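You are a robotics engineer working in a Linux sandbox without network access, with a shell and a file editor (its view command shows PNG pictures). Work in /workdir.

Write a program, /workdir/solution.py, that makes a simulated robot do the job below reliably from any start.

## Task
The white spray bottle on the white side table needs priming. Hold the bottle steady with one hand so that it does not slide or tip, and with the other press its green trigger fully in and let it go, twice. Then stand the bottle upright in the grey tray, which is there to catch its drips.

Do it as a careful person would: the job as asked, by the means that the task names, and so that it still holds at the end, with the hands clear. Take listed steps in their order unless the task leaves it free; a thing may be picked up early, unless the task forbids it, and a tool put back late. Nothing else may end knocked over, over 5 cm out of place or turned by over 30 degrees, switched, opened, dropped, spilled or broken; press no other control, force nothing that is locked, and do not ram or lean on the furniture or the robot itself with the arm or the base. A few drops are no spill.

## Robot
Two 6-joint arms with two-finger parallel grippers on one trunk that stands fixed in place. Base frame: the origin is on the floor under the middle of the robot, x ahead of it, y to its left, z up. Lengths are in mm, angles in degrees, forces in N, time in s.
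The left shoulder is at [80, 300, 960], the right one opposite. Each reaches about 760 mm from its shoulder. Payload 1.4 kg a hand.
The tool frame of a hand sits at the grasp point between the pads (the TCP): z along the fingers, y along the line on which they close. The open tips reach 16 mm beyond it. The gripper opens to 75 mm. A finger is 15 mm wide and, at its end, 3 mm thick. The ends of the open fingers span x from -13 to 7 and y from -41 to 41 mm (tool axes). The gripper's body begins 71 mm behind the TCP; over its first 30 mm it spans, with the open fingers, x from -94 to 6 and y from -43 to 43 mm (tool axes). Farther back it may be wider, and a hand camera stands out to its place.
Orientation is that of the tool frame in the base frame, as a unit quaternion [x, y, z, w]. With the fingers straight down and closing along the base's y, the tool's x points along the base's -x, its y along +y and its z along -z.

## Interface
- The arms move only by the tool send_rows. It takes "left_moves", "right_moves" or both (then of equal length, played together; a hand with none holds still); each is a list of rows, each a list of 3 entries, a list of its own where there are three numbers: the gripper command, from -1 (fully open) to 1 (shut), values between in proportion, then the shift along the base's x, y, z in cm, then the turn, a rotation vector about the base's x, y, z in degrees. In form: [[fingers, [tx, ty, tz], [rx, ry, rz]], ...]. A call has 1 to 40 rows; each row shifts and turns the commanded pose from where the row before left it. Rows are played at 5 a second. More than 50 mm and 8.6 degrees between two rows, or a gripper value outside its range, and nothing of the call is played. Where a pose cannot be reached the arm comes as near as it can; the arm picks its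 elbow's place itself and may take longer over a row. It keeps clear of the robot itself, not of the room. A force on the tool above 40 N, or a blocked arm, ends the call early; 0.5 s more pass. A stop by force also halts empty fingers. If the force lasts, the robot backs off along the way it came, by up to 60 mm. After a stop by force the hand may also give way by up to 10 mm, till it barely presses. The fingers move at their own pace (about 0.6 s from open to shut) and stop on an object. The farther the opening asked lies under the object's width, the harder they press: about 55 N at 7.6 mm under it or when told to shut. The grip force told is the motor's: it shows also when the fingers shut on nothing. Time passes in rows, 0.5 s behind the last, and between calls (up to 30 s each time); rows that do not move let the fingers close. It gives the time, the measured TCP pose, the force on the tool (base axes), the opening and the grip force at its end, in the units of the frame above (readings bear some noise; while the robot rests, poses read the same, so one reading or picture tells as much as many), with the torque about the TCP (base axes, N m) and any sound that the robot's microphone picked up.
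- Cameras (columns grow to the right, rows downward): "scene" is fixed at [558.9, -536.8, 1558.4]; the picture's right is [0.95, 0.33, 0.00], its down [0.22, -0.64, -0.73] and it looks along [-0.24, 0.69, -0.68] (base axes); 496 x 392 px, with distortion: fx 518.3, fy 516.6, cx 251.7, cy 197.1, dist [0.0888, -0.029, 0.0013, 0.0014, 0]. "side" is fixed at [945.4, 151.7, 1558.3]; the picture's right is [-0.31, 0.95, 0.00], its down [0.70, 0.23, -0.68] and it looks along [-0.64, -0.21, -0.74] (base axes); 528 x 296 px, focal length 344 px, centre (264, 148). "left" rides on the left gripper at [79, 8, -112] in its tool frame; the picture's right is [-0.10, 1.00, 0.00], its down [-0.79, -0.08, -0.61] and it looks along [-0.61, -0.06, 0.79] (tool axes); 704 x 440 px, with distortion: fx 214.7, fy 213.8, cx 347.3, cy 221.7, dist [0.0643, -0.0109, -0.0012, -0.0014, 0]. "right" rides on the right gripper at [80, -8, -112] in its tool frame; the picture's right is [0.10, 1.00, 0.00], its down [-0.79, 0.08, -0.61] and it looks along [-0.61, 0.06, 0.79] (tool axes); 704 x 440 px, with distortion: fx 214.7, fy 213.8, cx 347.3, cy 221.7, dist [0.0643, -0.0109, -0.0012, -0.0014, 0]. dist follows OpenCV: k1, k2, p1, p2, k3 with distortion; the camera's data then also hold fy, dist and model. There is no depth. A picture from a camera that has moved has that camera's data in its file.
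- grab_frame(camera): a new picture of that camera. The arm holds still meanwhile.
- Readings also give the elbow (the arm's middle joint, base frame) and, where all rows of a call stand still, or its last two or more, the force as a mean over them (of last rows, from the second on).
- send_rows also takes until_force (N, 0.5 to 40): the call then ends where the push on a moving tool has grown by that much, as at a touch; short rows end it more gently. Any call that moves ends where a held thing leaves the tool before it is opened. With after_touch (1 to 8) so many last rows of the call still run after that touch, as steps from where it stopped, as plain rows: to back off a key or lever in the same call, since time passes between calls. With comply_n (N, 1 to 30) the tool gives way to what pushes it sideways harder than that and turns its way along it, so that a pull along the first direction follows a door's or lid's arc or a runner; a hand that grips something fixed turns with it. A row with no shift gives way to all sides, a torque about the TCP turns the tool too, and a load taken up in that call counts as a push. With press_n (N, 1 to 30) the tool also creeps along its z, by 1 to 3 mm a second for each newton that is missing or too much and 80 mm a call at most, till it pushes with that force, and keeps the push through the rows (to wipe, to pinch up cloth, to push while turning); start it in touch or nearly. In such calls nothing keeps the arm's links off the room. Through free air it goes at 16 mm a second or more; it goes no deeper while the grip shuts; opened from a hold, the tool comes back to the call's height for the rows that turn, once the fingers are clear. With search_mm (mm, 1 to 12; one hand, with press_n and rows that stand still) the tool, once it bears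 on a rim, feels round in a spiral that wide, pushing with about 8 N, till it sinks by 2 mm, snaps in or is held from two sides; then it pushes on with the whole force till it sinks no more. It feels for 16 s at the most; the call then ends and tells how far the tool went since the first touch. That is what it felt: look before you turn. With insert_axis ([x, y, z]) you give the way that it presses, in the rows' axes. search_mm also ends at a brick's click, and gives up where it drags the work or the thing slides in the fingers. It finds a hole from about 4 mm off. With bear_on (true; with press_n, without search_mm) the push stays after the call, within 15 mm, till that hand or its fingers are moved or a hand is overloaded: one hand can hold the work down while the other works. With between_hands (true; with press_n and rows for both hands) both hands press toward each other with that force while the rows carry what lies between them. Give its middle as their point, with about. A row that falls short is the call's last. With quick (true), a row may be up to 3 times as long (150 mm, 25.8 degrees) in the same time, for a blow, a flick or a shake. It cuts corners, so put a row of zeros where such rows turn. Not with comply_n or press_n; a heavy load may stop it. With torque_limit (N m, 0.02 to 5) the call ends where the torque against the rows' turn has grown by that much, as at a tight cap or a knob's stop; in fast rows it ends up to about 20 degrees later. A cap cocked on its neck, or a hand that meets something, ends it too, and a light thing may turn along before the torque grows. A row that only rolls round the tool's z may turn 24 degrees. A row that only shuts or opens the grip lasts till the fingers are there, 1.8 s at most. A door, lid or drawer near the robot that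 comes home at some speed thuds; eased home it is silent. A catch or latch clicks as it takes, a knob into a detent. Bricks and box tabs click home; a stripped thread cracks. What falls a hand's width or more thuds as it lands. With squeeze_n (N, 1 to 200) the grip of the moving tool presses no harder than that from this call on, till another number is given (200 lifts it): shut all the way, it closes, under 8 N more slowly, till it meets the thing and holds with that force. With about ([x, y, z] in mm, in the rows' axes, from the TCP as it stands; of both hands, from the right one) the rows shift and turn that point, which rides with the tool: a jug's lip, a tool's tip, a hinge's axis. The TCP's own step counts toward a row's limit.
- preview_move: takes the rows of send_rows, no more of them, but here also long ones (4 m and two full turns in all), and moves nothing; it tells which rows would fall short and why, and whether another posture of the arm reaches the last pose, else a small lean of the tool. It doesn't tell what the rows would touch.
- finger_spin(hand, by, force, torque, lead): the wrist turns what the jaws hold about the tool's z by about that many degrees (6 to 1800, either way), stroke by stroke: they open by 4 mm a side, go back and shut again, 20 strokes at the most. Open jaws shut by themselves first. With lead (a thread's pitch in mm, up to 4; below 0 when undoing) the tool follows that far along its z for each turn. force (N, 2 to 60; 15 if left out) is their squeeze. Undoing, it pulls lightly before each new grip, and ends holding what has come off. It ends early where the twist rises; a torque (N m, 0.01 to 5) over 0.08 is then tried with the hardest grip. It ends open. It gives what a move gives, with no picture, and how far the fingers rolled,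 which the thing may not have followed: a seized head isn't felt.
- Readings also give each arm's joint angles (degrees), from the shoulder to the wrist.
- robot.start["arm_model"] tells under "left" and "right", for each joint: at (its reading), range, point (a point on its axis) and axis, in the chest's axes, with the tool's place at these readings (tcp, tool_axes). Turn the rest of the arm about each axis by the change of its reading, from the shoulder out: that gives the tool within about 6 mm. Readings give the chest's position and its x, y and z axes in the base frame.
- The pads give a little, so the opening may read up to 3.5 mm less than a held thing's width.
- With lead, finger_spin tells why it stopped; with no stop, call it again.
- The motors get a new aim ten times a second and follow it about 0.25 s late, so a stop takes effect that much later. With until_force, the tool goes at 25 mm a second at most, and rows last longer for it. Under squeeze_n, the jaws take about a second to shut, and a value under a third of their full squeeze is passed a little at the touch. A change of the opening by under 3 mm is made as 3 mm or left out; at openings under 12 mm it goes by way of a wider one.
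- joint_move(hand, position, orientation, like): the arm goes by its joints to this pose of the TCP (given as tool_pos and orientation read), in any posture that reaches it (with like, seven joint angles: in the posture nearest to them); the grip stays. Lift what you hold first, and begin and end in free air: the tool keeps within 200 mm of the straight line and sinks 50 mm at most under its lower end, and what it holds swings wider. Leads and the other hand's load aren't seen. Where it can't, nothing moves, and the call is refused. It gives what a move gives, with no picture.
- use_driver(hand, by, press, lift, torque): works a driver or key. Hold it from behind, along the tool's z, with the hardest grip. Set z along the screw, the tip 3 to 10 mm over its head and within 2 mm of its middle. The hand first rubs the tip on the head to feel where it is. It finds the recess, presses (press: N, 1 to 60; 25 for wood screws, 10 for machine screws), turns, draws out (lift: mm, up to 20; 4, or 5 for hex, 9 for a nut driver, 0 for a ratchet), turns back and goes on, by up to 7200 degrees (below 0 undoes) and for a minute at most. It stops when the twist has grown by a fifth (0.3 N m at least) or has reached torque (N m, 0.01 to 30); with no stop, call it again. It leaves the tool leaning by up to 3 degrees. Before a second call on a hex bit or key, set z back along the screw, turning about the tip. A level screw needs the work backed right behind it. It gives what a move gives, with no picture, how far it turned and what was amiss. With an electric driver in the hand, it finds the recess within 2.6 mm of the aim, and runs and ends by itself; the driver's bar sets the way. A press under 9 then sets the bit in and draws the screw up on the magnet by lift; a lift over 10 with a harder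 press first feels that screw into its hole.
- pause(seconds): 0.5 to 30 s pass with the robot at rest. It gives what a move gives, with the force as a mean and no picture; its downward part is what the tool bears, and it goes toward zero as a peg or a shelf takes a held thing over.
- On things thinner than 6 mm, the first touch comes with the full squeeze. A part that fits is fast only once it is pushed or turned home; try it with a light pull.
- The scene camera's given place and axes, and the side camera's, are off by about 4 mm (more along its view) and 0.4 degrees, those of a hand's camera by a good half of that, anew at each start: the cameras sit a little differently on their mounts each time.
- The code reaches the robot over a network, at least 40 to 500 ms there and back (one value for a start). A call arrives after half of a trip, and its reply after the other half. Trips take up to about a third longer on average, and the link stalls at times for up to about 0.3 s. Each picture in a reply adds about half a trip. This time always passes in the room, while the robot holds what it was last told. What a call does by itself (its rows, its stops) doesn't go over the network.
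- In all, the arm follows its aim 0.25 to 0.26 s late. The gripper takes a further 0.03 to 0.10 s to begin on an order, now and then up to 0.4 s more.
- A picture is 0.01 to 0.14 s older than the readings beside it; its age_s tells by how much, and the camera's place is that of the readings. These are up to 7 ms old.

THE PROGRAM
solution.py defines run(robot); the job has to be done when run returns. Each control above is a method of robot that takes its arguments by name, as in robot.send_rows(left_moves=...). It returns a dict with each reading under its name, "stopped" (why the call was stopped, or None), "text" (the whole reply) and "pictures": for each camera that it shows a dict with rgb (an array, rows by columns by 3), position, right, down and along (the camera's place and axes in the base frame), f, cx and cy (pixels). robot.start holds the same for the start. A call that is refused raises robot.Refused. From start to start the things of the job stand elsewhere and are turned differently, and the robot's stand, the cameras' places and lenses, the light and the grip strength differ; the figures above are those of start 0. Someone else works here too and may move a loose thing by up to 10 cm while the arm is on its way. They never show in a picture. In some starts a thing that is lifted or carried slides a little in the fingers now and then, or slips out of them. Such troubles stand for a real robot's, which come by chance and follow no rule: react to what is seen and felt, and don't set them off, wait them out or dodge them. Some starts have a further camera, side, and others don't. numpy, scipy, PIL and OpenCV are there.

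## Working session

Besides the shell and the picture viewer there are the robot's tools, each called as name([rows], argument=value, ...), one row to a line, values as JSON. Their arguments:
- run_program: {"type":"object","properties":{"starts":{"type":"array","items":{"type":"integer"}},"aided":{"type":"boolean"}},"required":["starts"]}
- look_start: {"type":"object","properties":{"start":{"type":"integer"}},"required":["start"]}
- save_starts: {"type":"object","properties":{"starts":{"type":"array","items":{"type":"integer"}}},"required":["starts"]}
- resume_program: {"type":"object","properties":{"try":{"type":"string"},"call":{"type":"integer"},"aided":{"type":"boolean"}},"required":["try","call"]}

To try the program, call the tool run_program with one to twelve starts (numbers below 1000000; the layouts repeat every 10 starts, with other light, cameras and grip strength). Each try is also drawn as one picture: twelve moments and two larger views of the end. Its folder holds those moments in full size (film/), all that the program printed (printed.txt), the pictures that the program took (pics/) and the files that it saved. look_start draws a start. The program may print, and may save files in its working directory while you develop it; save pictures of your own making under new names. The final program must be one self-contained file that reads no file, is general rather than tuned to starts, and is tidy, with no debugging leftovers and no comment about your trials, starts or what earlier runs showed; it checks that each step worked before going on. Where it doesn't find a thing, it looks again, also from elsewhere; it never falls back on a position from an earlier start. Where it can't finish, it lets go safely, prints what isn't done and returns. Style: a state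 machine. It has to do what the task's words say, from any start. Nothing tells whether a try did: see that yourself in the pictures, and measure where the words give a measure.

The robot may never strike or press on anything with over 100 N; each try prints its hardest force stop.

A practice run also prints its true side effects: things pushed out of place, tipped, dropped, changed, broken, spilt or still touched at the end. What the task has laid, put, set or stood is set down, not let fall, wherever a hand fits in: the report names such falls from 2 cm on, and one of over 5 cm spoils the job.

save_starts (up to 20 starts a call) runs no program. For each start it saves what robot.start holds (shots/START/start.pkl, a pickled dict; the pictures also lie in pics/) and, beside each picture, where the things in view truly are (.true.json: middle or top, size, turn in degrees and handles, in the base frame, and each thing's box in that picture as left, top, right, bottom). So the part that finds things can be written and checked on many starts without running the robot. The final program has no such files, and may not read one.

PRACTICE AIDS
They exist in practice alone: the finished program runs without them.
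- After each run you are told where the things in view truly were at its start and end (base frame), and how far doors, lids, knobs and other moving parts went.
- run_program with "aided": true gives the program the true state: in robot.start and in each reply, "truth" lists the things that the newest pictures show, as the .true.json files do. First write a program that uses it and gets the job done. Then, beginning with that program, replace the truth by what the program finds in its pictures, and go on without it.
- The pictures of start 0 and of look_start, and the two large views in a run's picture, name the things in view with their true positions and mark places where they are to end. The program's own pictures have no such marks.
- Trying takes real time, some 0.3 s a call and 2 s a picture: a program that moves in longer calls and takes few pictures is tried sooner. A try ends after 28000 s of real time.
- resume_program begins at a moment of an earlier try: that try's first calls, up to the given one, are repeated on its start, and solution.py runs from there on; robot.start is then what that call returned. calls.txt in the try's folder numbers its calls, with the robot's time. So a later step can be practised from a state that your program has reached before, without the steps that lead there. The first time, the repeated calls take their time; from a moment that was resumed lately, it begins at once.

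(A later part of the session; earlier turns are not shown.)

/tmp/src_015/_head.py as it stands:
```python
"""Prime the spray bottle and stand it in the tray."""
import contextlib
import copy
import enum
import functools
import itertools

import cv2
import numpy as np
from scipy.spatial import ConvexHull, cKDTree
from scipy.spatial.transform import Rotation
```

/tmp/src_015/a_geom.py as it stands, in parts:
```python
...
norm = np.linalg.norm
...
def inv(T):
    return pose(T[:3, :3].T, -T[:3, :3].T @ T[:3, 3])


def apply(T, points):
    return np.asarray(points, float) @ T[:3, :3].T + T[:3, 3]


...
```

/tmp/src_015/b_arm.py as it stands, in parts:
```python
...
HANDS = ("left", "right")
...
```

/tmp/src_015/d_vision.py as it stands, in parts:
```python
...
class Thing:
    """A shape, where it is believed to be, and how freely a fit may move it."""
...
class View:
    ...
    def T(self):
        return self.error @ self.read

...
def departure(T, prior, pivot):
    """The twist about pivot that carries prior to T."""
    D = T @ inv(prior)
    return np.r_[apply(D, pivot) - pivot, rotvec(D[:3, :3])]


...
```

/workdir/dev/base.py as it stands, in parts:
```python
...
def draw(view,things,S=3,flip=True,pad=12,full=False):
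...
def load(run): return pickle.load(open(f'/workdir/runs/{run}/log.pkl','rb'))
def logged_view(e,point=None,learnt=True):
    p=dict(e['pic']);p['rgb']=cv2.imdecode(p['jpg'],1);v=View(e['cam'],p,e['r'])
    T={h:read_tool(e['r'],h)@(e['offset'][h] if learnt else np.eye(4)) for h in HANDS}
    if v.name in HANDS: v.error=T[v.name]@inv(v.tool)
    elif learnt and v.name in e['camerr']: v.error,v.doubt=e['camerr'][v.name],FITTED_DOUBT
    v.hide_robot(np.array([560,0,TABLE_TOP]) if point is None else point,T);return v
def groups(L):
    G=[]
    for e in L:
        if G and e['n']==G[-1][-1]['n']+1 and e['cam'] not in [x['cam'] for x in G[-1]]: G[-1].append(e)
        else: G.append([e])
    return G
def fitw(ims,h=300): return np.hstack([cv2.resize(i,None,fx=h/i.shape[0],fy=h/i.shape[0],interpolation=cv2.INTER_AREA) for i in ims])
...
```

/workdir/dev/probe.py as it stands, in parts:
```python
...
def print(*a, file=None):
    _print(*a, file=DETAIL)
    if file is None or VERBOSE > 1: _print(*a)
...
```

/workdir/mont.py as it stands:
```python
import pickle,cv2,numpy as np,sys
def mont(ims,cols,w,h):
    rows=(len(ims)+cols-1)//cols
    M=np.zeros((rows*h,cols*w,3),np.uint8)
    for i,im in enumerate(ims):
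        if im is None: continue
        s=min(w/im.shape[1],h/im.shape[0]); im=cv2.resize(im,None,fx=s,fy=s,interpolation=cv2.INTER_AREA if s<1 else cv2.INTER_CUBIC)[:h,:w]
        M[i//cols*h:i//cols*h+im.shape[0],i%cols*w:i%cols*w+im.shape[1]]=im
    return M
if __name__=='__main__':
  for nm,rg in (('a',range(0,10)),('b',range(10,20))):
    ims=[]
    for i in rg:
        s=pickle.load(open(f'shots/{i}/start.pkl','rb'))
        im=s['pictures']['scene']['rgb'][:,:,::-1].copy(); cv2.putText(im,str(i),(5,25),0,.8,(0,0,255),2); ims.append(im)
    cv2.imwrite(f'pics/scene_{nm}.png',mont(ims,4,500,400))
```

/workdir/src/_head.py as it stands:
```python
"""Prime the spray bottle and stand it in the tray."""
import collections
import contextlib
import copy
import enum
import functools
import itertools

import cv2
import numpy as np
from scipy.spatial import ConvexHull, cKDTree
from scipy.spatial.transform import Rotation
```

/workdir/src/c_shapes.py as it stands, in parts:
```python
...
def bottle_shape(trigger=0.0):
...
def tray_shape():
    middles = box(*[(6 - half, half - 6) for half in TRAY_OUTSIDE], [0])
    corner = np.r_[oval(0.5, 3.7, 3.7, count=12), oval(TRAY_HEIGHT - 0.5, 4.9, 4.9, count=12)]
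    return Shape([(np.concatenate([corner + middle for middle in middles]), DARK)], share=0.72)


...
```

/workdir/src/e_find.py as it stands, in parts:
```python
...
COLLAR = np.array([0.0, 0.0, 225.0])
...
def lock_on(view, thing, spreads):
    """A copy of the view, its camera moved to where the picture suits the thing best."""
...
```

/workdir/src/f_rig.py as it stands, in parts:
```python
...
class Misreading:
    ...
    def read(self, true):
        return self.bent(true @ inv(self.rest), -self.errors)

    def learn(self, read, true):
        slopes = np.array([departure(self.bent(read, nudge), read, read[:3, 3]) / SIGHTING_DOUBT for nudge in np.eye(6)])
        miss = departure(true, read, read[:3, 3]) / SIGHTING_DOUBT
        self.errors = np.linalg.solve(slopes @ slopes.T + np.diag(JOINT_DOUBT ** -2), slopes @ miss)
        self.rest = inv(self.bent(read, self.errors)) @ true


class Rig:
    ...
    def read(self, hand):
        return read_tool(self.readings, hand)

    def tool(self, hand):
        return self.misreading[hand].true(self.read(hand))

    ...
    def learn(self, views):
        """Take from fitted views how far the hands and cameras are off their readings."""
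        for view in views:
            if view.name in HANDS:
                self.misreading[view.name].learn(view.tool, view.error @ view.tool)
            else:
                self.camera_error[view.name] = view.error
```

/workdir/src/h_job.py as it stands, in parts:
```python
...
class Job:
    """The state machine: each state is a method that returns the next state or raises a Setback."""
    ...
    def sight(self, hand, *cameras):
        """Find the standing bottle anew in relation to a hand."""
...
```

View /workdir/pics/x.png

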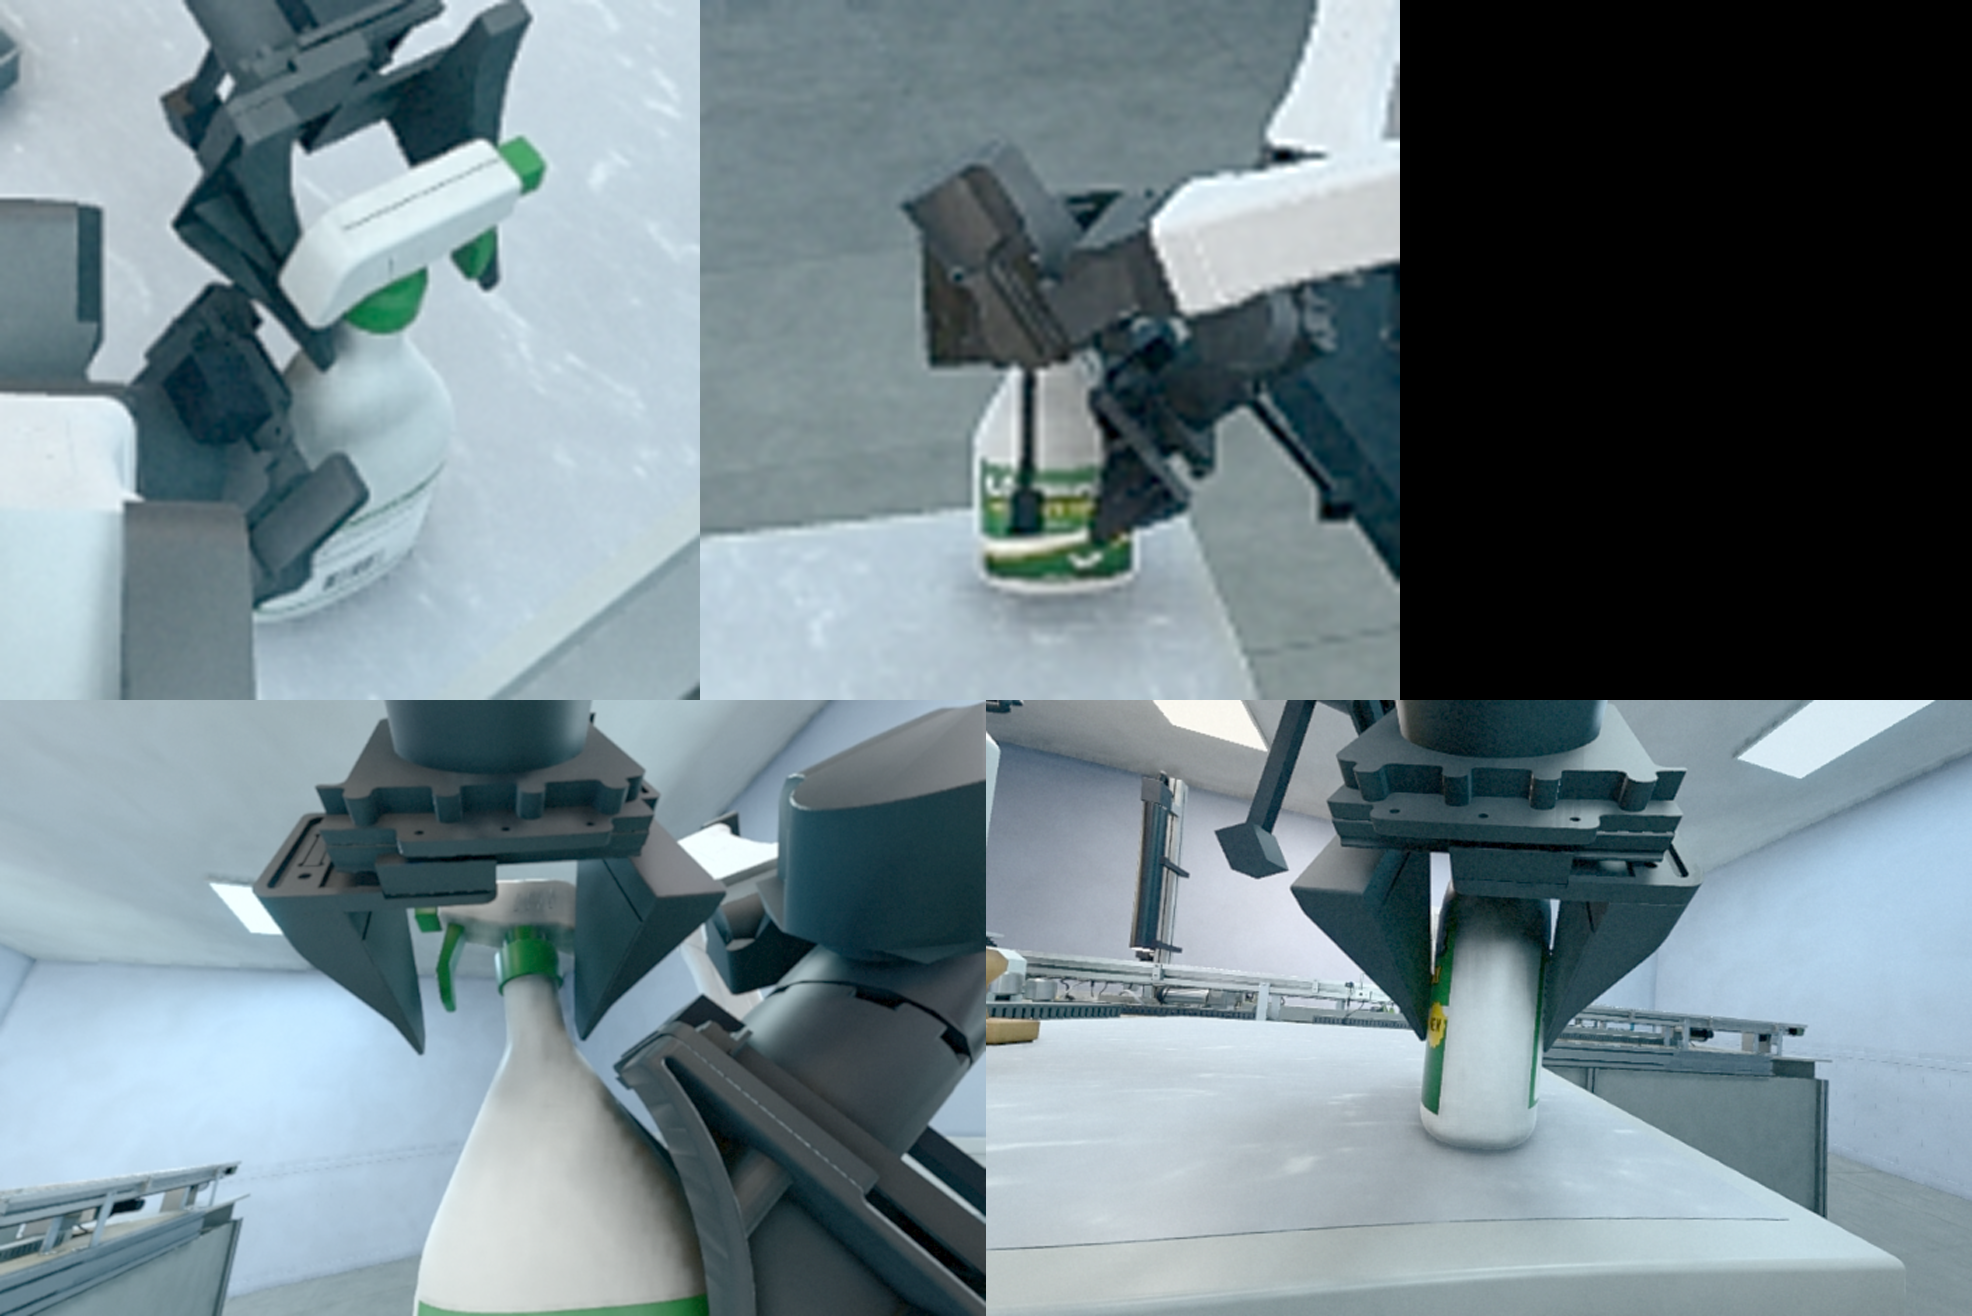

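```bash
cd /workdir; python - <<'E'
exec(open('/workdir/dev/base.py').read())
ims=[]
for run,n in [('019_start7',80),('019_start7',98),('019_start7',168),('019_start1',124),('019_start5',None)]:
    L=load(run);e=[e for e in L if e['n']==n][0] if n else [e for e in L if e['state']=='reach_trigger'][0]
    b=Thing(bottle_shape(),e['B']);v=logged_view(e,apply(b.T,COLLAR));c,l=lock_on(v,b,[0,40])
    im=draw(l,[b],S=3,pad=25);ims.append(im)
cv2.imwrite('pics/y.png',fitw(ims,750))
E
```

```text
(no output)
```

View /workdir/pics/y.png

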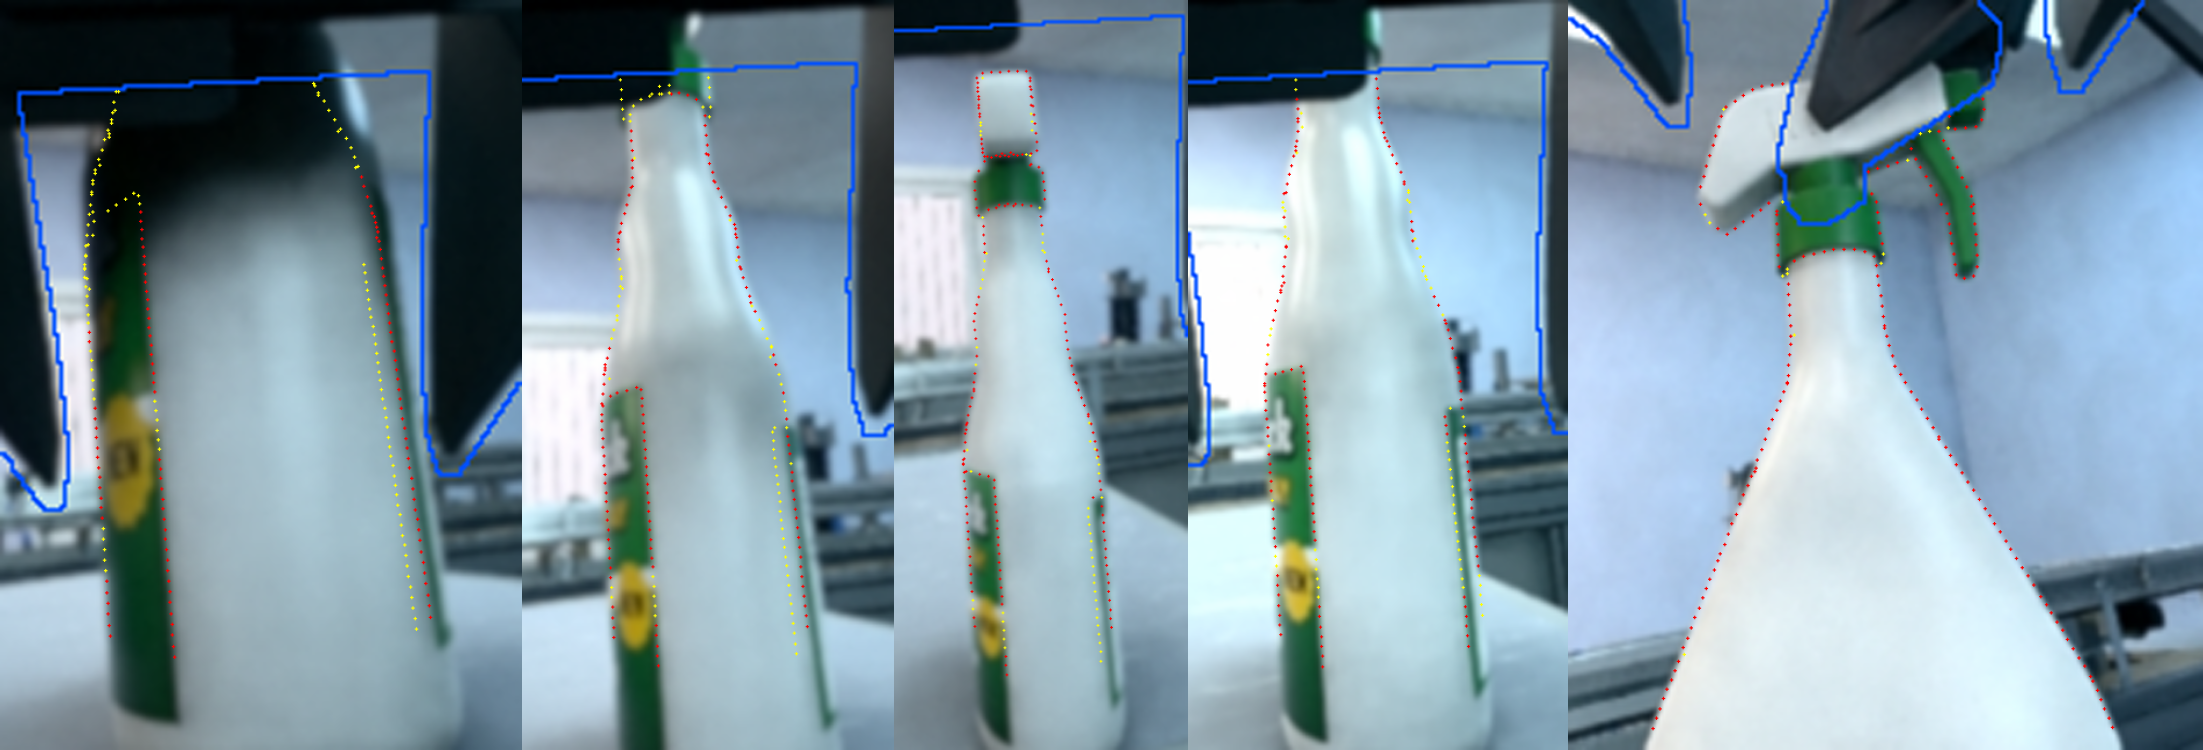

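```bash
cd /workdir; cat > dev/s1.py <<'E'
"""replay of all logged approaches"""
exec(open('/workdir/dev/base.py').read())
class Replay:
    Refused=KeyError
    def __init__(s): s.start=dict(pictures={})
    def grab_frame(s,camera):
        e=s.g[camera];p=dict(e['pic']);p['rgb']=cv2.imdecode(p['jpg'],1);return dict(pictures={camera:p})
def job_at(e):
    R=Replay();J=Job(R);J.rig.readings=e['r'];J.bottle=Thing(bottle_shape(),e['B']);J.tray=Thing(tray_shape(),e['tray']);J.rig.camera_error=dict(e['camerr'])
    for h in HANDS: J.rig.misreading[h].learn(J.rig.read(h),J.rig.read(h)@e['offset'][h])
    J.in_hand,J.carrier=e['in_hand'],e['carrier']
    return J
if __name__=='__main__':
  _lock=lock_on;C=[]
  def lock_on(v,t,s):
    r=_lock(v,t,s)
    if v.name in HANDS: C.append(r[0])
    return r
  allsh=[];jumps=[];fails=0
  for run in sys.argv[1:]:
    line=None
    for g in groups(load(run)):
        e=g[0];h=e['cam']
        if e['state'] not in('hold','reach_trigger','pick') or h not in HANDS: continue
        if len(g)>1 or line is None:
            if line: print(line)
            J=job_at(e);line=f"{run[2:3]}/{run[9:]} {e['state'][:4]}#{e['n']}".ljust(15)
        J.rig.readings=e['r'];J.rig.robot.g={x['cam']:x for x in g};T=inv(J.bottle.T)@J.rig.tool(h);C.clear()
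        try: J.sight(h,*[x['cam'] for x in g[1:]]);ok=' '
        except (Setback,KeyError): ok='!';fails+=1
        d=departure(inv(J.bottle.T)@J.rig.tool(h),T,T[:3,3]);sh=C[0][0]/max(C[0][1],1);allsh.append(sh)
        if len(g)==1: jumps.append([norm(d[:3]),norm(d[3:])])
        line+=f'|{ok}{sh:.2f} {norm(d[:3]):4.1f}mm {norm(d[3:]):3.1f}'
    print(line)
  print('fails',fails,'share pct',np.percentile(allsh,[0,5,20,50])*100,'jumps',np.percentile(jumps,[50,90,100],axis=0))
E
(python dev/s1.py 019_start1 019_start4 019_start5 018_start0 > /tmp/a.txt &  python dev/s1.py 019_start7 019_start8 019_start9 018_start6 > /tmp/b.txt; wait); cat /tmp/a.txt /tmp/b.txt
```

```text
9/1 hold#11    | 0.85 26.2mm 3.5| 0.62  6.0mm 2.2| 0.86  5.1mm 0.7| 0.56 10.4mm 1.4
9/1 reac#29    | 0.93  8.6mm 2.8| 0.91  4.9mm 1.5| 0.90  0.8mm 0.6| 0.70  1.6mm 1.4
9/1 hold#66    | 0.72  6.4mm 0.5| 0.61  2.7mm 1.7| 0.60  4.1mm 0.6| 0.55  3.3mm 0.8
9/1 reac#88    | 0.89 20.9mm 15.5| 0.85 11.9mm 1.5| 0.85  4.6mm 0.8| 0.77  2.9mm 0.7
9/1 hold#119   | 0.69  5.9mm 0.8| 0.66  2.7mm 1.7| 0.61  3.9mm 0.9|!0.53  0.0mm 0.0
9/1 hold#143   | 0.73  2.8mm 1.7|!0.54  0.0mm 0.0
9/1 hold#162   | 0.62  5.8mm 3.0| 0.60  4.7mm 2.5| 0.64  1.5mm 0.1| 0.57  2.8mm 0.7
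9/1 reac#177   | 0.90  9.7mm 0.2| 0.85  7.5mm 2.0| 0.81  4.7mm 0.6| 0.75  4.5mm 1.6
9/1 hold#212   | 0.68  2.4mm 2.7| 0.59  5.4mm 2.3| 0.63  1.6mm 0.1| 0.55  3.5mm 1.0
9/1 reac#229   | 0.91  6.9mm 3.3| 0.88  9.7mm 4.0| 0.85  5.1mm 0.6| 0.72  1.7mm 0.2
9/1 hold#264   | 0.84 29.1mm 3.7| 0.84  4.3mm 0.7| 0.82  6.1mm 1.1| 0.79  6.5mm 2.6
9/1 reac#279   | 0.94  2.7mm 1.0| 0.89  4.4mm 1.1| 0.87  1.1mm 0.5| 0.71  1.7mm 1.1
9/1 hold#316   | 0.85 27.3mm 3.5| 0.88  5.7mm 0.6| 0.84  4.2mm 1.8| 0.82  4.6mm 2.9
9/1 reac#335   | 0.94  3.4mm 0.3| 0.87  1.2mm 0.6| 0.77  1.0mm 0.3| 0.67  0.9mm 2.3
9/1 pick#381   | 0.78 24.1mm 3.0| 0.77  7.8mm 2.3| 0.77  5.0mm 0.7|!0.53  0.0mm 0.0
9/1 pick#406   | 0.88 23.8mm 2.8| 0.78 14.3mm 3.4| 0.60 14.8mm 2.6|!0.51  0.0mm 0.0
9/1 pick#431   | 0.79 24.3mm 2.4| 0.79  6.0mm 1.6| 0.82  6.7mm 0.9|!0.53  0.0mm 0.0
9/1 pick#459   | 0.82 22.0mm 3.0| 0.77 15.2mm 2.7| 0.66 12.7mm 1.6|!0.45  0.0mm 0.0
9/1 pick#486   | 0.75 22.7mm 2.5| 0.80  7.9mm 1.7| 0.77  4.7mm 0.6|!0.49  0.0mm 0.0
9/1 pick#512   | 0.68 24.2mm 4.5| 0.82 20.5mm 2.5
9/4 hold#10    | 0.70 15.8mm 1.5| 0.59  4.4mm 1.5| 0.59  4.5mm 0.5| 0.59 11.2mm 0.8
9/4 reac#27    | 0.90 10.3mm 0.9| 0.88  5.0mm 0.9| 0.87  2.9mm 1.7| 0.76  2.2mm 1.7
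9/4 pick#69    | 0.88 14.7mm 2.3| 0.77  3.8mm 0.3| 0.76  1.2mm 0.1| 0.62  1.9mm 2.2
9/5 hold#10    | 0.87  3.7mm 0.4| 0.81  2.6mm 0.6| 0.72  2.6mm 0.6| 0.72  1.3mm 0.2
9/5 reac#24    | 0.90 12.0mm 1.3| 0.87  2.5mm 1.0| 0.80  2.0mm 0.9| 0.72  1.4mm 0.9
9/5 pick#66    | 0.86  7.5mm 0.9| 0.89  2.3mm 1.5| 0.77  1.7mm 1.0| 0.66  2.0mm 0.6
8/0 hold#10    | 0.90 11.1mm 2.9| 0.88  4.4mm 1.1| 0.86  1.2mm 0.7| 0.92  2.1mm 1.0
8/0 reac#28    | 0.70 15.4mm 1.8| 0.90  1.4mm 0.5| 0.83  2.3mm 0.6| 0.80  2.4mm 0.6
8/0 pick#70    | 0.80  8.8mm 2.6| 0.89  3.9mm 1.2| 0.82  1.5mm 1.2| 0.72  1.5mm 1.0
8/0 pick#146   | 0.77 12.8mm 6.4| 0.90  3.8mm 0.7| 0.77  0.7mm 0.8| 0.58  1.7mm 0.7
fails 7 share pct [44.9 54.  62.4 77.8] jumps [[ 3.1  0.9]
 [ 8.8  2.3]
 [20.5  4. ]]
9/7 hold#11    | 0.72  8.4mm 3.1| 0.73  6.9mm 0.7| 0.84  2.3mm 0.6| 0.82  4.8mm 1.7
9/7 reac#29    | 0.88 12.4mm 1.7| 0.86  2.9mm 0.8| 0.77  2.0mm 0.4| 0.63  4.1mm 1.7
9/7 hold#69    | 0.70 14.4mm 0.9| 0.59 10.3mm 1.9| 0.57  7.2mm 0.7|!0.46  0.0mm 0.0
9/7 hold#93    | 0.72 13.0mm 2.5|!0.49  0.0mm 0.0
9/7 hold#112   | 0.65 13.8mm 3.0| 0.55 10.2mm 0.9| 0.56  4.9mm 1.4| 0.56  0.6mm 0.2
9/7 hold#148   | 0.66 13.3mm 2.0|!0.53  0.0mm 0.0
9/7 hold#168   | 0.72 15.8mm 1.7| 0.59 10.1mm 1.8| 0.58  5.5mm 4.3|!0.49  0.0mm 0.0
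9/7 hold#192   | 0.71 11.3mm 1.6|!0.50  0.0mm 0.0
9/7 hold#211   | 0.66 12.0mm 2.5|!0.54  0.0mm 0.0
9/7 hold#232   | 0.64 13.8mm 1.9| 0.57  3.5mm 0.8|!0.53  0.0mm 0.0
9/7 hold#257   | 0.71 14.4mm 1.0| 0.57 10.4mm 2.3| 0.57  5.4mm 4.3|!0.50  0.0mm 0.0
9/7 hold#281   | 0.72 10.8mm 1.5|!0.50  0.0mm 0.0
9/7 hold#300   | 0.63 11.1mm 3.0|!0.52  0.0mm 0.0
9/7 hold#321   | 0.60 16.1mm 5.6|!0.53  0.0mm 0.0
9/8 hold#10    | 0.73 10.8mm 1.7| 0.72  4.3mm 1.8| 0.61  3.9mm 0.5| 0.79  6.3mm 1.3
9/8 reac#31    | 0.78 18.8mm 2.6| 0.81  4.7mm 1.5| 0.87  2.1mm 0.6| 0.78  1.9mm 1.8
9/8 pick#73    | 0.86  8.4mm 1.9| 0.86  3.2mm 0.6| 0.83  0.9mm 0.2| 0.77  2.2mm 1.3
9/8 pick#140   | 0.66 15.0mm 5.4| 0.62 13.2mm 3.8|!0.49  0.0mm 0.0
9/8 pick#164   | 0.78  3.2mm 5.1| 0.72  7.8mm 1.0|!0.51  0.0mm 0.0
9/8 pick#190   | 0.62 16.0mm 4.0| 0.69 13.3mm 1.9| 0.70  3.9mm 0.9|!0.55  0.0mm 0.0
9/8 pick#357   | 0.77 22.7mm 2.7| 0.69  7.5mm 2.2| 0.72  1.7mm 1.2| 0.62  2.7mm 1.3
9/9 hold#10    | 0.81  8.3mm 2.2| 0.79  3.5mm 0.6| 0.78  2.9mm 0.8| 0.73  2.9mm 0.6
9/9 reac#30    | 0.88  5.8mm 0.9| 0.83  3.0mm 0.6| 0.76  5.9mm 0.8| 0.72  1.6mm 2.9
9/9 pick#79    | 0.83  3.5mm 1.0| 0.70  2.2mm 0.9| 0.68  1.5mm 0.2| 0.59  0.7mm 0.7
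8/6 hold#10    | 0.86  5.4mm 1.6| 0.84  3.0mm 0.9| 0.79  2.6mm 1.0| 0.74  1.7mm 0.5
8/6 reac#26    | 0.91  3.4mm 1.4| 0.90  1.2mm 0.1| 0.86  2.8mm 0.7| 0.74  0.6mm 0.7
8/6 pick#67    | 0.90  5.6mm 0.6| 0.90  2.7mm 1.6| 0.82  1.8mm 0.8| 0.68  0.9mm 0.5
8/6 pick#161   | 0.88  6.2mm 0.7| 0.90  4.4mm 1.1| 0.77  0.6mm 0.4| 0.58  3.2mm 0.7
fails 14 share pct [45.9 50.1 57.3 71.6] jumps [[ 2.7  0.7]
 [ 7.6  1.9]
 [13.3  4.3]]
```

```bash
cd /workdir && ls && wc -l src/* && cat dev/mk.sh && cat src/_head.py src/a_geom.py src/b_arm.py src/c_shapes.py
```

```text
dev
k0.py
m2.py
mont.py
pics
runs
shots
solution.py
src
start0
summ.py
   13 src/_head.py
   74 src/a_geom.py
   65 src/b_arm.py
  140 src/c_shapes.py
  243 src/d_vision.py
  197 src/e_find.py
  177 src/f_rig.py
  207 src/g_plan.py
  400 src/h_job.py
 1516 total
#!/bin/bash
# usage: dev/mk.sh [verbose level] ; without argument: the final program
cd /workdir; python - "$@" <<'PY'
import glob,sys
parts=[open(f).read().strip('\n') for f in ['src/_head.py']+sorted(glob.glob('src/[a-z]_*.py'))]
s=parts[0]+'\n\n'+'\n\n\n'.join(parts[1:])+'\n'
if len(sys.argv)>1: s+=f'\nVERBOSE={sys.argv[1]}\n'+open('dev/probe.py').read()
open('solution.py','w').write(s)
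PY
python -c "import solution" && wc -l solution.py
"""Prime the spray bottle and stand it in the tray."""
import collections
import contextlib
import copy
import enum
import functools
import itertools

import cv2
import numpy as np
from scipy.spatial import ConvexHull, cKDTree
from scipy.spatial.transform import Rotation

# ---------------------------------------------------------------- geometry

UP = np.array([0.0, 0.0, 1.0])
norm = np.linalg.norm


def rot(vector):
    """Rotation matrix of a rotation vector in degrees."""
    return cv2.Rodrigues(np.radians(np.asarray(vector, float)))[0]


def rotvec(R):
    return np.degrees(Rotation.from_matrix(R).as_rotvec())


def rx(angle):
    return rot([angle, 0, 0])


def ry(angle):
    return rot([0, angle, 0])


def rz(angle):
    return rot([0, 0, angle])


def pose(R=None, p=(0, 0, 0)):
    T = np.eye(4)
    if R is not None:
        T[:3, :3] = R
    T[:3, 3] = p
    return T


def inv(T):
    return pose(T[:3, :3].T, -T[:3, :3].T @ T[:3, 3])


def apply(T, points):
    return np.asarray(points, float) @ T[:3, :3].T + T[:3, 3]


def shifted(T, by):
    return pose(T[:3, :3], T[:3, 3] + by)


def twist(x, pivot):
    """The rigid motion that shifts by x[:3] and turns by x[3:] about pivot."""
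    R = rot(x[3:])
    return pose(R, pivot + x[:3] - R @ pivot)


def wrap(angle, period=360.0):
    return (angle + period / 2) % period - period / 2


def yaw_of(T):
    return np.degrees(np.arctan2(T[1, 0], T[0, 0]))


def tilt_of(T):
    return np.degrees(np.arccos(np.clip(T[2, 2], -1, 1)))


def aim(azimuth, pitch, roll=0.0):
    """Tool orientation: fingers toward azimuth, pitch below level, camera underneath."""
    return rz(azimuth) @ ry(90 + pitch) @ rz(roll)


def box(xs, ys, zs):
    return np.array(list(itertools.product(xs, ys, zs)), float)


# ---------------------------------------------------------------- the arms

HANDS = ("left", "right")
ARM_BASE = {"left": np.array([60.0, 300.0, 960.0]), "right": np.array([60.0, -300.0, 960.0])}
SHOULDER, UPPER_ARM, FOREARM = (20, 0, 0), (0, 0, 264), (-60, 0, 245)
WRIST, WRIST_TO_TCP = (0, 0, 74), (44, 0, 166.3)
JOINT_LOW = np.array([-148.0, -88.0, 24.0, -88.0, -88.0, -118.0])
JOINT_HIGH = np.array([148.0, 118.0, 175.0, 88.0, 88.0, 118.0])
FULL_OPENING = 75.0


def other(hand):
    return HANDS[1 - HANDS.index(hand)]


def link_frames(hand, q):
    """Frames of the upper arm, forearm, wrist link and tool at joint angles q."""
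    upper = pose(rz(q[0]), ARM_BASE[hand]) @ pose(ry(q[1]), SHOULDER)
    fore = upper @ pose(ry(q[2]), UPPER_ARM)
    wrist = fore @ pose(ry(q[3]), FOREARM)
    return upper, fore, wrist, wrist @ pose(rx(q[4]) @ rz(q[5]), WRIST) @ pose(p=WRIST_TO_TCP)


def joints_for(hand, T):
    """Elbow-up joint angles for a tool pose, or None where it is out of reach."""
    w = apply(T, -np.array(WRIST_TO_TCP)) - ARM_BASE[hand]
    swing = np.degrees(np.arctan2(w[1], w[0]))
    M = rz(-swing) @ T[:3, :3]
    lean = (np.arctan2(M[0, 2], M[2, 2]) + 1) % (2 * np.pi) - 1
    out = np.hypot(w[0], w[1]) - SHOULDER[0] - WRIST[2] * np.sin(lean)
    up = w[2] - WRIST[2] * np.cos(lean)
    a, b = norm(UPPER_ARM), norm(FOREARM)
    cosine = (out ** 2 + up ** 2 - a ** 2 - b ** 2) / (2 * a * b)
    if abs(cosine) >= 1:
        return None
    bend = np.arccos(cosine)
    shoulder = np.arctan2(out, up) - np.arctan2(b * np.sin(bend), a + b * np.cos(bend))
    elbow = bend - np.arctan2(FOREARM[0], FOREARM[2])
    return np.r_[swing, np.degrees([shoulder, elbow, lean - shoulder - elbow,
                                    np.arcsin(np.clip(-M[1, 2], -1, 1)),
                                    np.arctan2(M[1, 0], M[1, 1])])]


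def joint_room(hand, *poses):
    """Degrees left to the nearest joint limit over these tool poses; below 0 is out of reach."""
    room = np.inf
    for T in poses:
        q = joints_for(hand, T)
        if q is None:
            return -90.0
        room = min(room, (q - JOINT_LOW).min(), (JOINT_HIGH - q).min())
    return room


def read_tool(readings, hand):
    return pose(Rotation.from_quat(readings[hand + "_orientation"]).as_matrix(),
                readings[hand + "_tool_pos"])


def read_joints(readings, hand):
    q = np.delete(np.array(readings[hand + "_joint angles"], float), 2) - [0, 0, 0, 0, 90, 0]
    side = 1 if hand == "left" else -1
    return q * [-side, 1, 1, 1, -side, -side]


# ---------------------------------------------------------------- shapes

WHITE, GREEN, DARK = 1, 2, 3
TABLE_TOP = 820.0

# The bottle's frame: origin under its middle, x toward the nozzle, z up.
# Sections of its body: height, half length, half width, squareness.
BOTTLE_SECTIONS = [(0, 47, 24, 2.6), (6, 52.5, 28, 2.6), (100, 53, 29, 2.6), (114, 49.6, 27.1, 2.6),
                   (129, 42, 22.9, 2.5), (145, 33.5, 20.4, 2.4), (161, 24.9, 20.8, 2.2),
                   (180, 15.3, 15.3, 2), (190.5, 13.7, 13.7, 2), (210, 13.7, 13.7, 2)]
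# Collar and stem: radius, bottom, top.
BOTTLE_ROUNDS = [(16.2, 210, 228.3), (10.9, 228.3, 240)]
# Flat parts: colour, half width, outline in x and z.
BOTTLE_SLABS = [
    (WHITE, 11.3, [(-16.9, 238.2), (43.7, 248.5), (43.7, 269.5), (-19.8, 269.5), (-31.4, 262.4)]),
    (WHITE, 11.3, [(-16.9, 238.2), (-31.4, 262.4), (-39.5, 232.4), (-33.7, 227.7)]),
    (GREEN, 7.2, [(43.7, 254), (57.5, 254), (57.5, 268.7), (43.7, 268.7)])]
TRIGGER_SLABS = [(GREEN, 6.1, [(31.1, 247), (40.1, 248), (46.5, 222.7), (39.6, 222.7)]),
                 (GREEN, 6.1, [(38.5, 203), (43.7, 203), (46.5, 222.7), (39.6, 222.7)])]
TRIGGER_PIVOT, TRIGGER_TRAVEL = np.array([35.5, 0.0, 248.0]), 20.0
# Labels: side, half length, top.
BOTTLE_LABELS = [(1, 49, 101.4), (-1, 45.2, 88.5)]
TRAY_OUTSIDE, TRAY_INSIDE, TRAY_HEIGHT, TRAY_FLOOR = (67.5, 47.5), (63.5, 43.5), 28.0, 3.0
# Sections of a finger in the tool frame: z, x from, x to, thickness.
FINGER_SECTIONS = [(16, -3.2, 7, 1.5), (0, -19.3, 7, 3.5), (-14, -27.8, 7, 5.6), (-40, -44.7, 7, 15.9),
                   (-57, -93, 7, 22), (-70, -93, 7, 22)]


def oval(z, a, b, squareness=2.0, count=32):
    t = np.linspace(0, 2 * np.pi, count, endpoint=False)
    r = (abs(np.cos(t)) ** squareness + abs(np.sin(t)) ** squareness) ** (-1 / squareness)
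    return np.stack([a * r * np.cos(t), b * r * np.sin(t), np.full(count, float(z))], 1)


BOTTLE_BASE = oval(*BOTTLE_SECTIONS[1])


def rod(radius, bottom, top, count=32):
    return np.r_[oval(bottom, radius, radius, count=count), oval(top, radius, radius, count=count)]


def slab(half_width, outline):
    return np.array([(x, y, z) for x, z in outline for y in (-half_width, half_width)], float)


def skin(pieces, spacing):
    """Points spread over the surfaces of convex pieces."""
    points = []
    for corners in pieces:
        for a, b, c in corners[ConvexHull(corners).simplices]:
            n = int(max(norm(b - a), norm(c - b), norm(a - c)) / spacing) + 1
            u, v = np.triu_indices(n + 1)
            points.append(a + np.outer(u / n, b - a) + np.outer(1 - v / n, c - a))
    points = np.concatenate(points)
    return points[np.unique(np.round(points / (0.7 * spacing)), axis=0, return_index=True)[1]]


class Shape:
    """Convex pieces with a colour each, and the borders of green prints on them."""

    def __init__(self, pieces, prints=(), seen_above=-np.inf, share=0.55):
        self.pieces = pieces          # (corners, colour)
        self.prints = prints          # (start, end, surface normal, direction away from the green)
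        self.seen_above = seen_above  # the outline below this z isn't used
        self.share = share            # of the outline that a picture has to confirm

    def skin(self):
        return skin([corners for corners, _ in self.pieces], 3.0)

    def tree(self):
        return cKDTree(self.skin)


def trigger_pose(angle):
    return twist(np.array([0, 0, 0, 0, angle, 0.0]), TRIGGER_PIVOT)


def label_borders():
    _, a, b, n = BOTTLE_SECTIONS[2]
    borders = []
    for side, half, top in BOTTLE_LABELS:
        x = np.linspace(-half, half, 13)
        y = side * b * (1 - abs(x / a) ** n) ** (1 / n)
        rim = np.stack([x, y, np.full(13, top)], 1)
        normals = np.sign(rim) * abs(rim / [a, b, 1]) ** (n - 1) / [a, b, np.inf]
        normals /= norm(normals, axis=1)[:, None]
        borders += [(rim[k], rim[k + 1], (normals[k] + normals[k + 1]) / 2, UP) for k in range(12)]
        borders += [(rim[k], rim[k] * [1, 1, 0], normals[k],
                     np.cross(normals[k], UP) * side * np.sign(x[k])) for k in (0, 12)]
    return borders


@functools.cache
def bottle_shape(trigger=0.0):
    rings = [oval(*section) for section in BOTTLE_SECTIONS]
    pieces = [(np.r_[low, high], WHITE) for low, high in zip(rings, rings[1:])]
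    pieces += [(rod(*size), GREEN) for size in BOTTLE_ROUNDS]
    pieces += [(slab(*size), colour) for colour, *size in BOTTLE_SLABS]
    pieces += [(apply(trigger_pose(trigger), slab(*size)), colour) for colour, *size in TRIGGER_SLABS]
    return Shape(pieces, label_borders(), seen_above=TRAY_HEIGHT + 4)


@functools.cache
def tray_shape():
    middles = box(*[(6 - half, half - 6) for half in TRAY_OUTSIDE], [0])
    corner = np.r_[oval(0.5, 3.7, 3.7, count=12), oval(TRAY_HEIGHT - 0.5, 4.9, 4.9, count=12)]
    return Shape([(np.concatenate([corner + middle for middle in middles]), DARK)], share=0.72)


def finger_pieces(opening):
    return [np.concatenate([box((x0, x1), side * (opening / 2 + np.array([0, thick])), [z])
                            for z, x0, x1, thick in sections])
            for side in (-1, 1) for sections in zip(FINGER_SECTIONS, FINGER_SECTIONS[1:])]


PALM_PIECES = [box((-94, 7), (-43, 43), (-88, -69)),           # slides of the fingers
               box((-94, -70), (-16, 16), (-106, -88)),
               rod(30, -196, -88, 12) + (-44, 0, 0),           # motor
               box((-15, 75), (-13, 13), (-124, -112)),        # camera stalk
               box((72, 101), (-21, 21), (-135, -106))]        # camera
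LINK_PIECES = [[box((-42, 42), (-42, 42), (-35, 300))],
               [box((-98, -20), (-40, 40), (-40, 280)), box((-40, 40), (-45, 45), (-40, 40))],
               [box((-38, 38), (-40, 40), (-35, 45)), box((-105, -30), (-32, 32), (20, 106))]]
PALM_SKIN = skin(PALM_PIECES, 12.0)
LINK_SKINS = [skin(pieces, 24.0) for pieces in LINK_PIECES]


@functools.cache
def hand_skin(opening):
    return np.r_[skin(finger_pieces(opening), 5.0), PALM_SKIN]


def arm_skin(hand, q, opening):
    *links, tool = link_frames(hand, q)
    return np.concatenate([apply(tool, hand_skin(round(opening)))]
                          + [apply(T, points) for T, points in zip(links, LINK_SKINS)])
```

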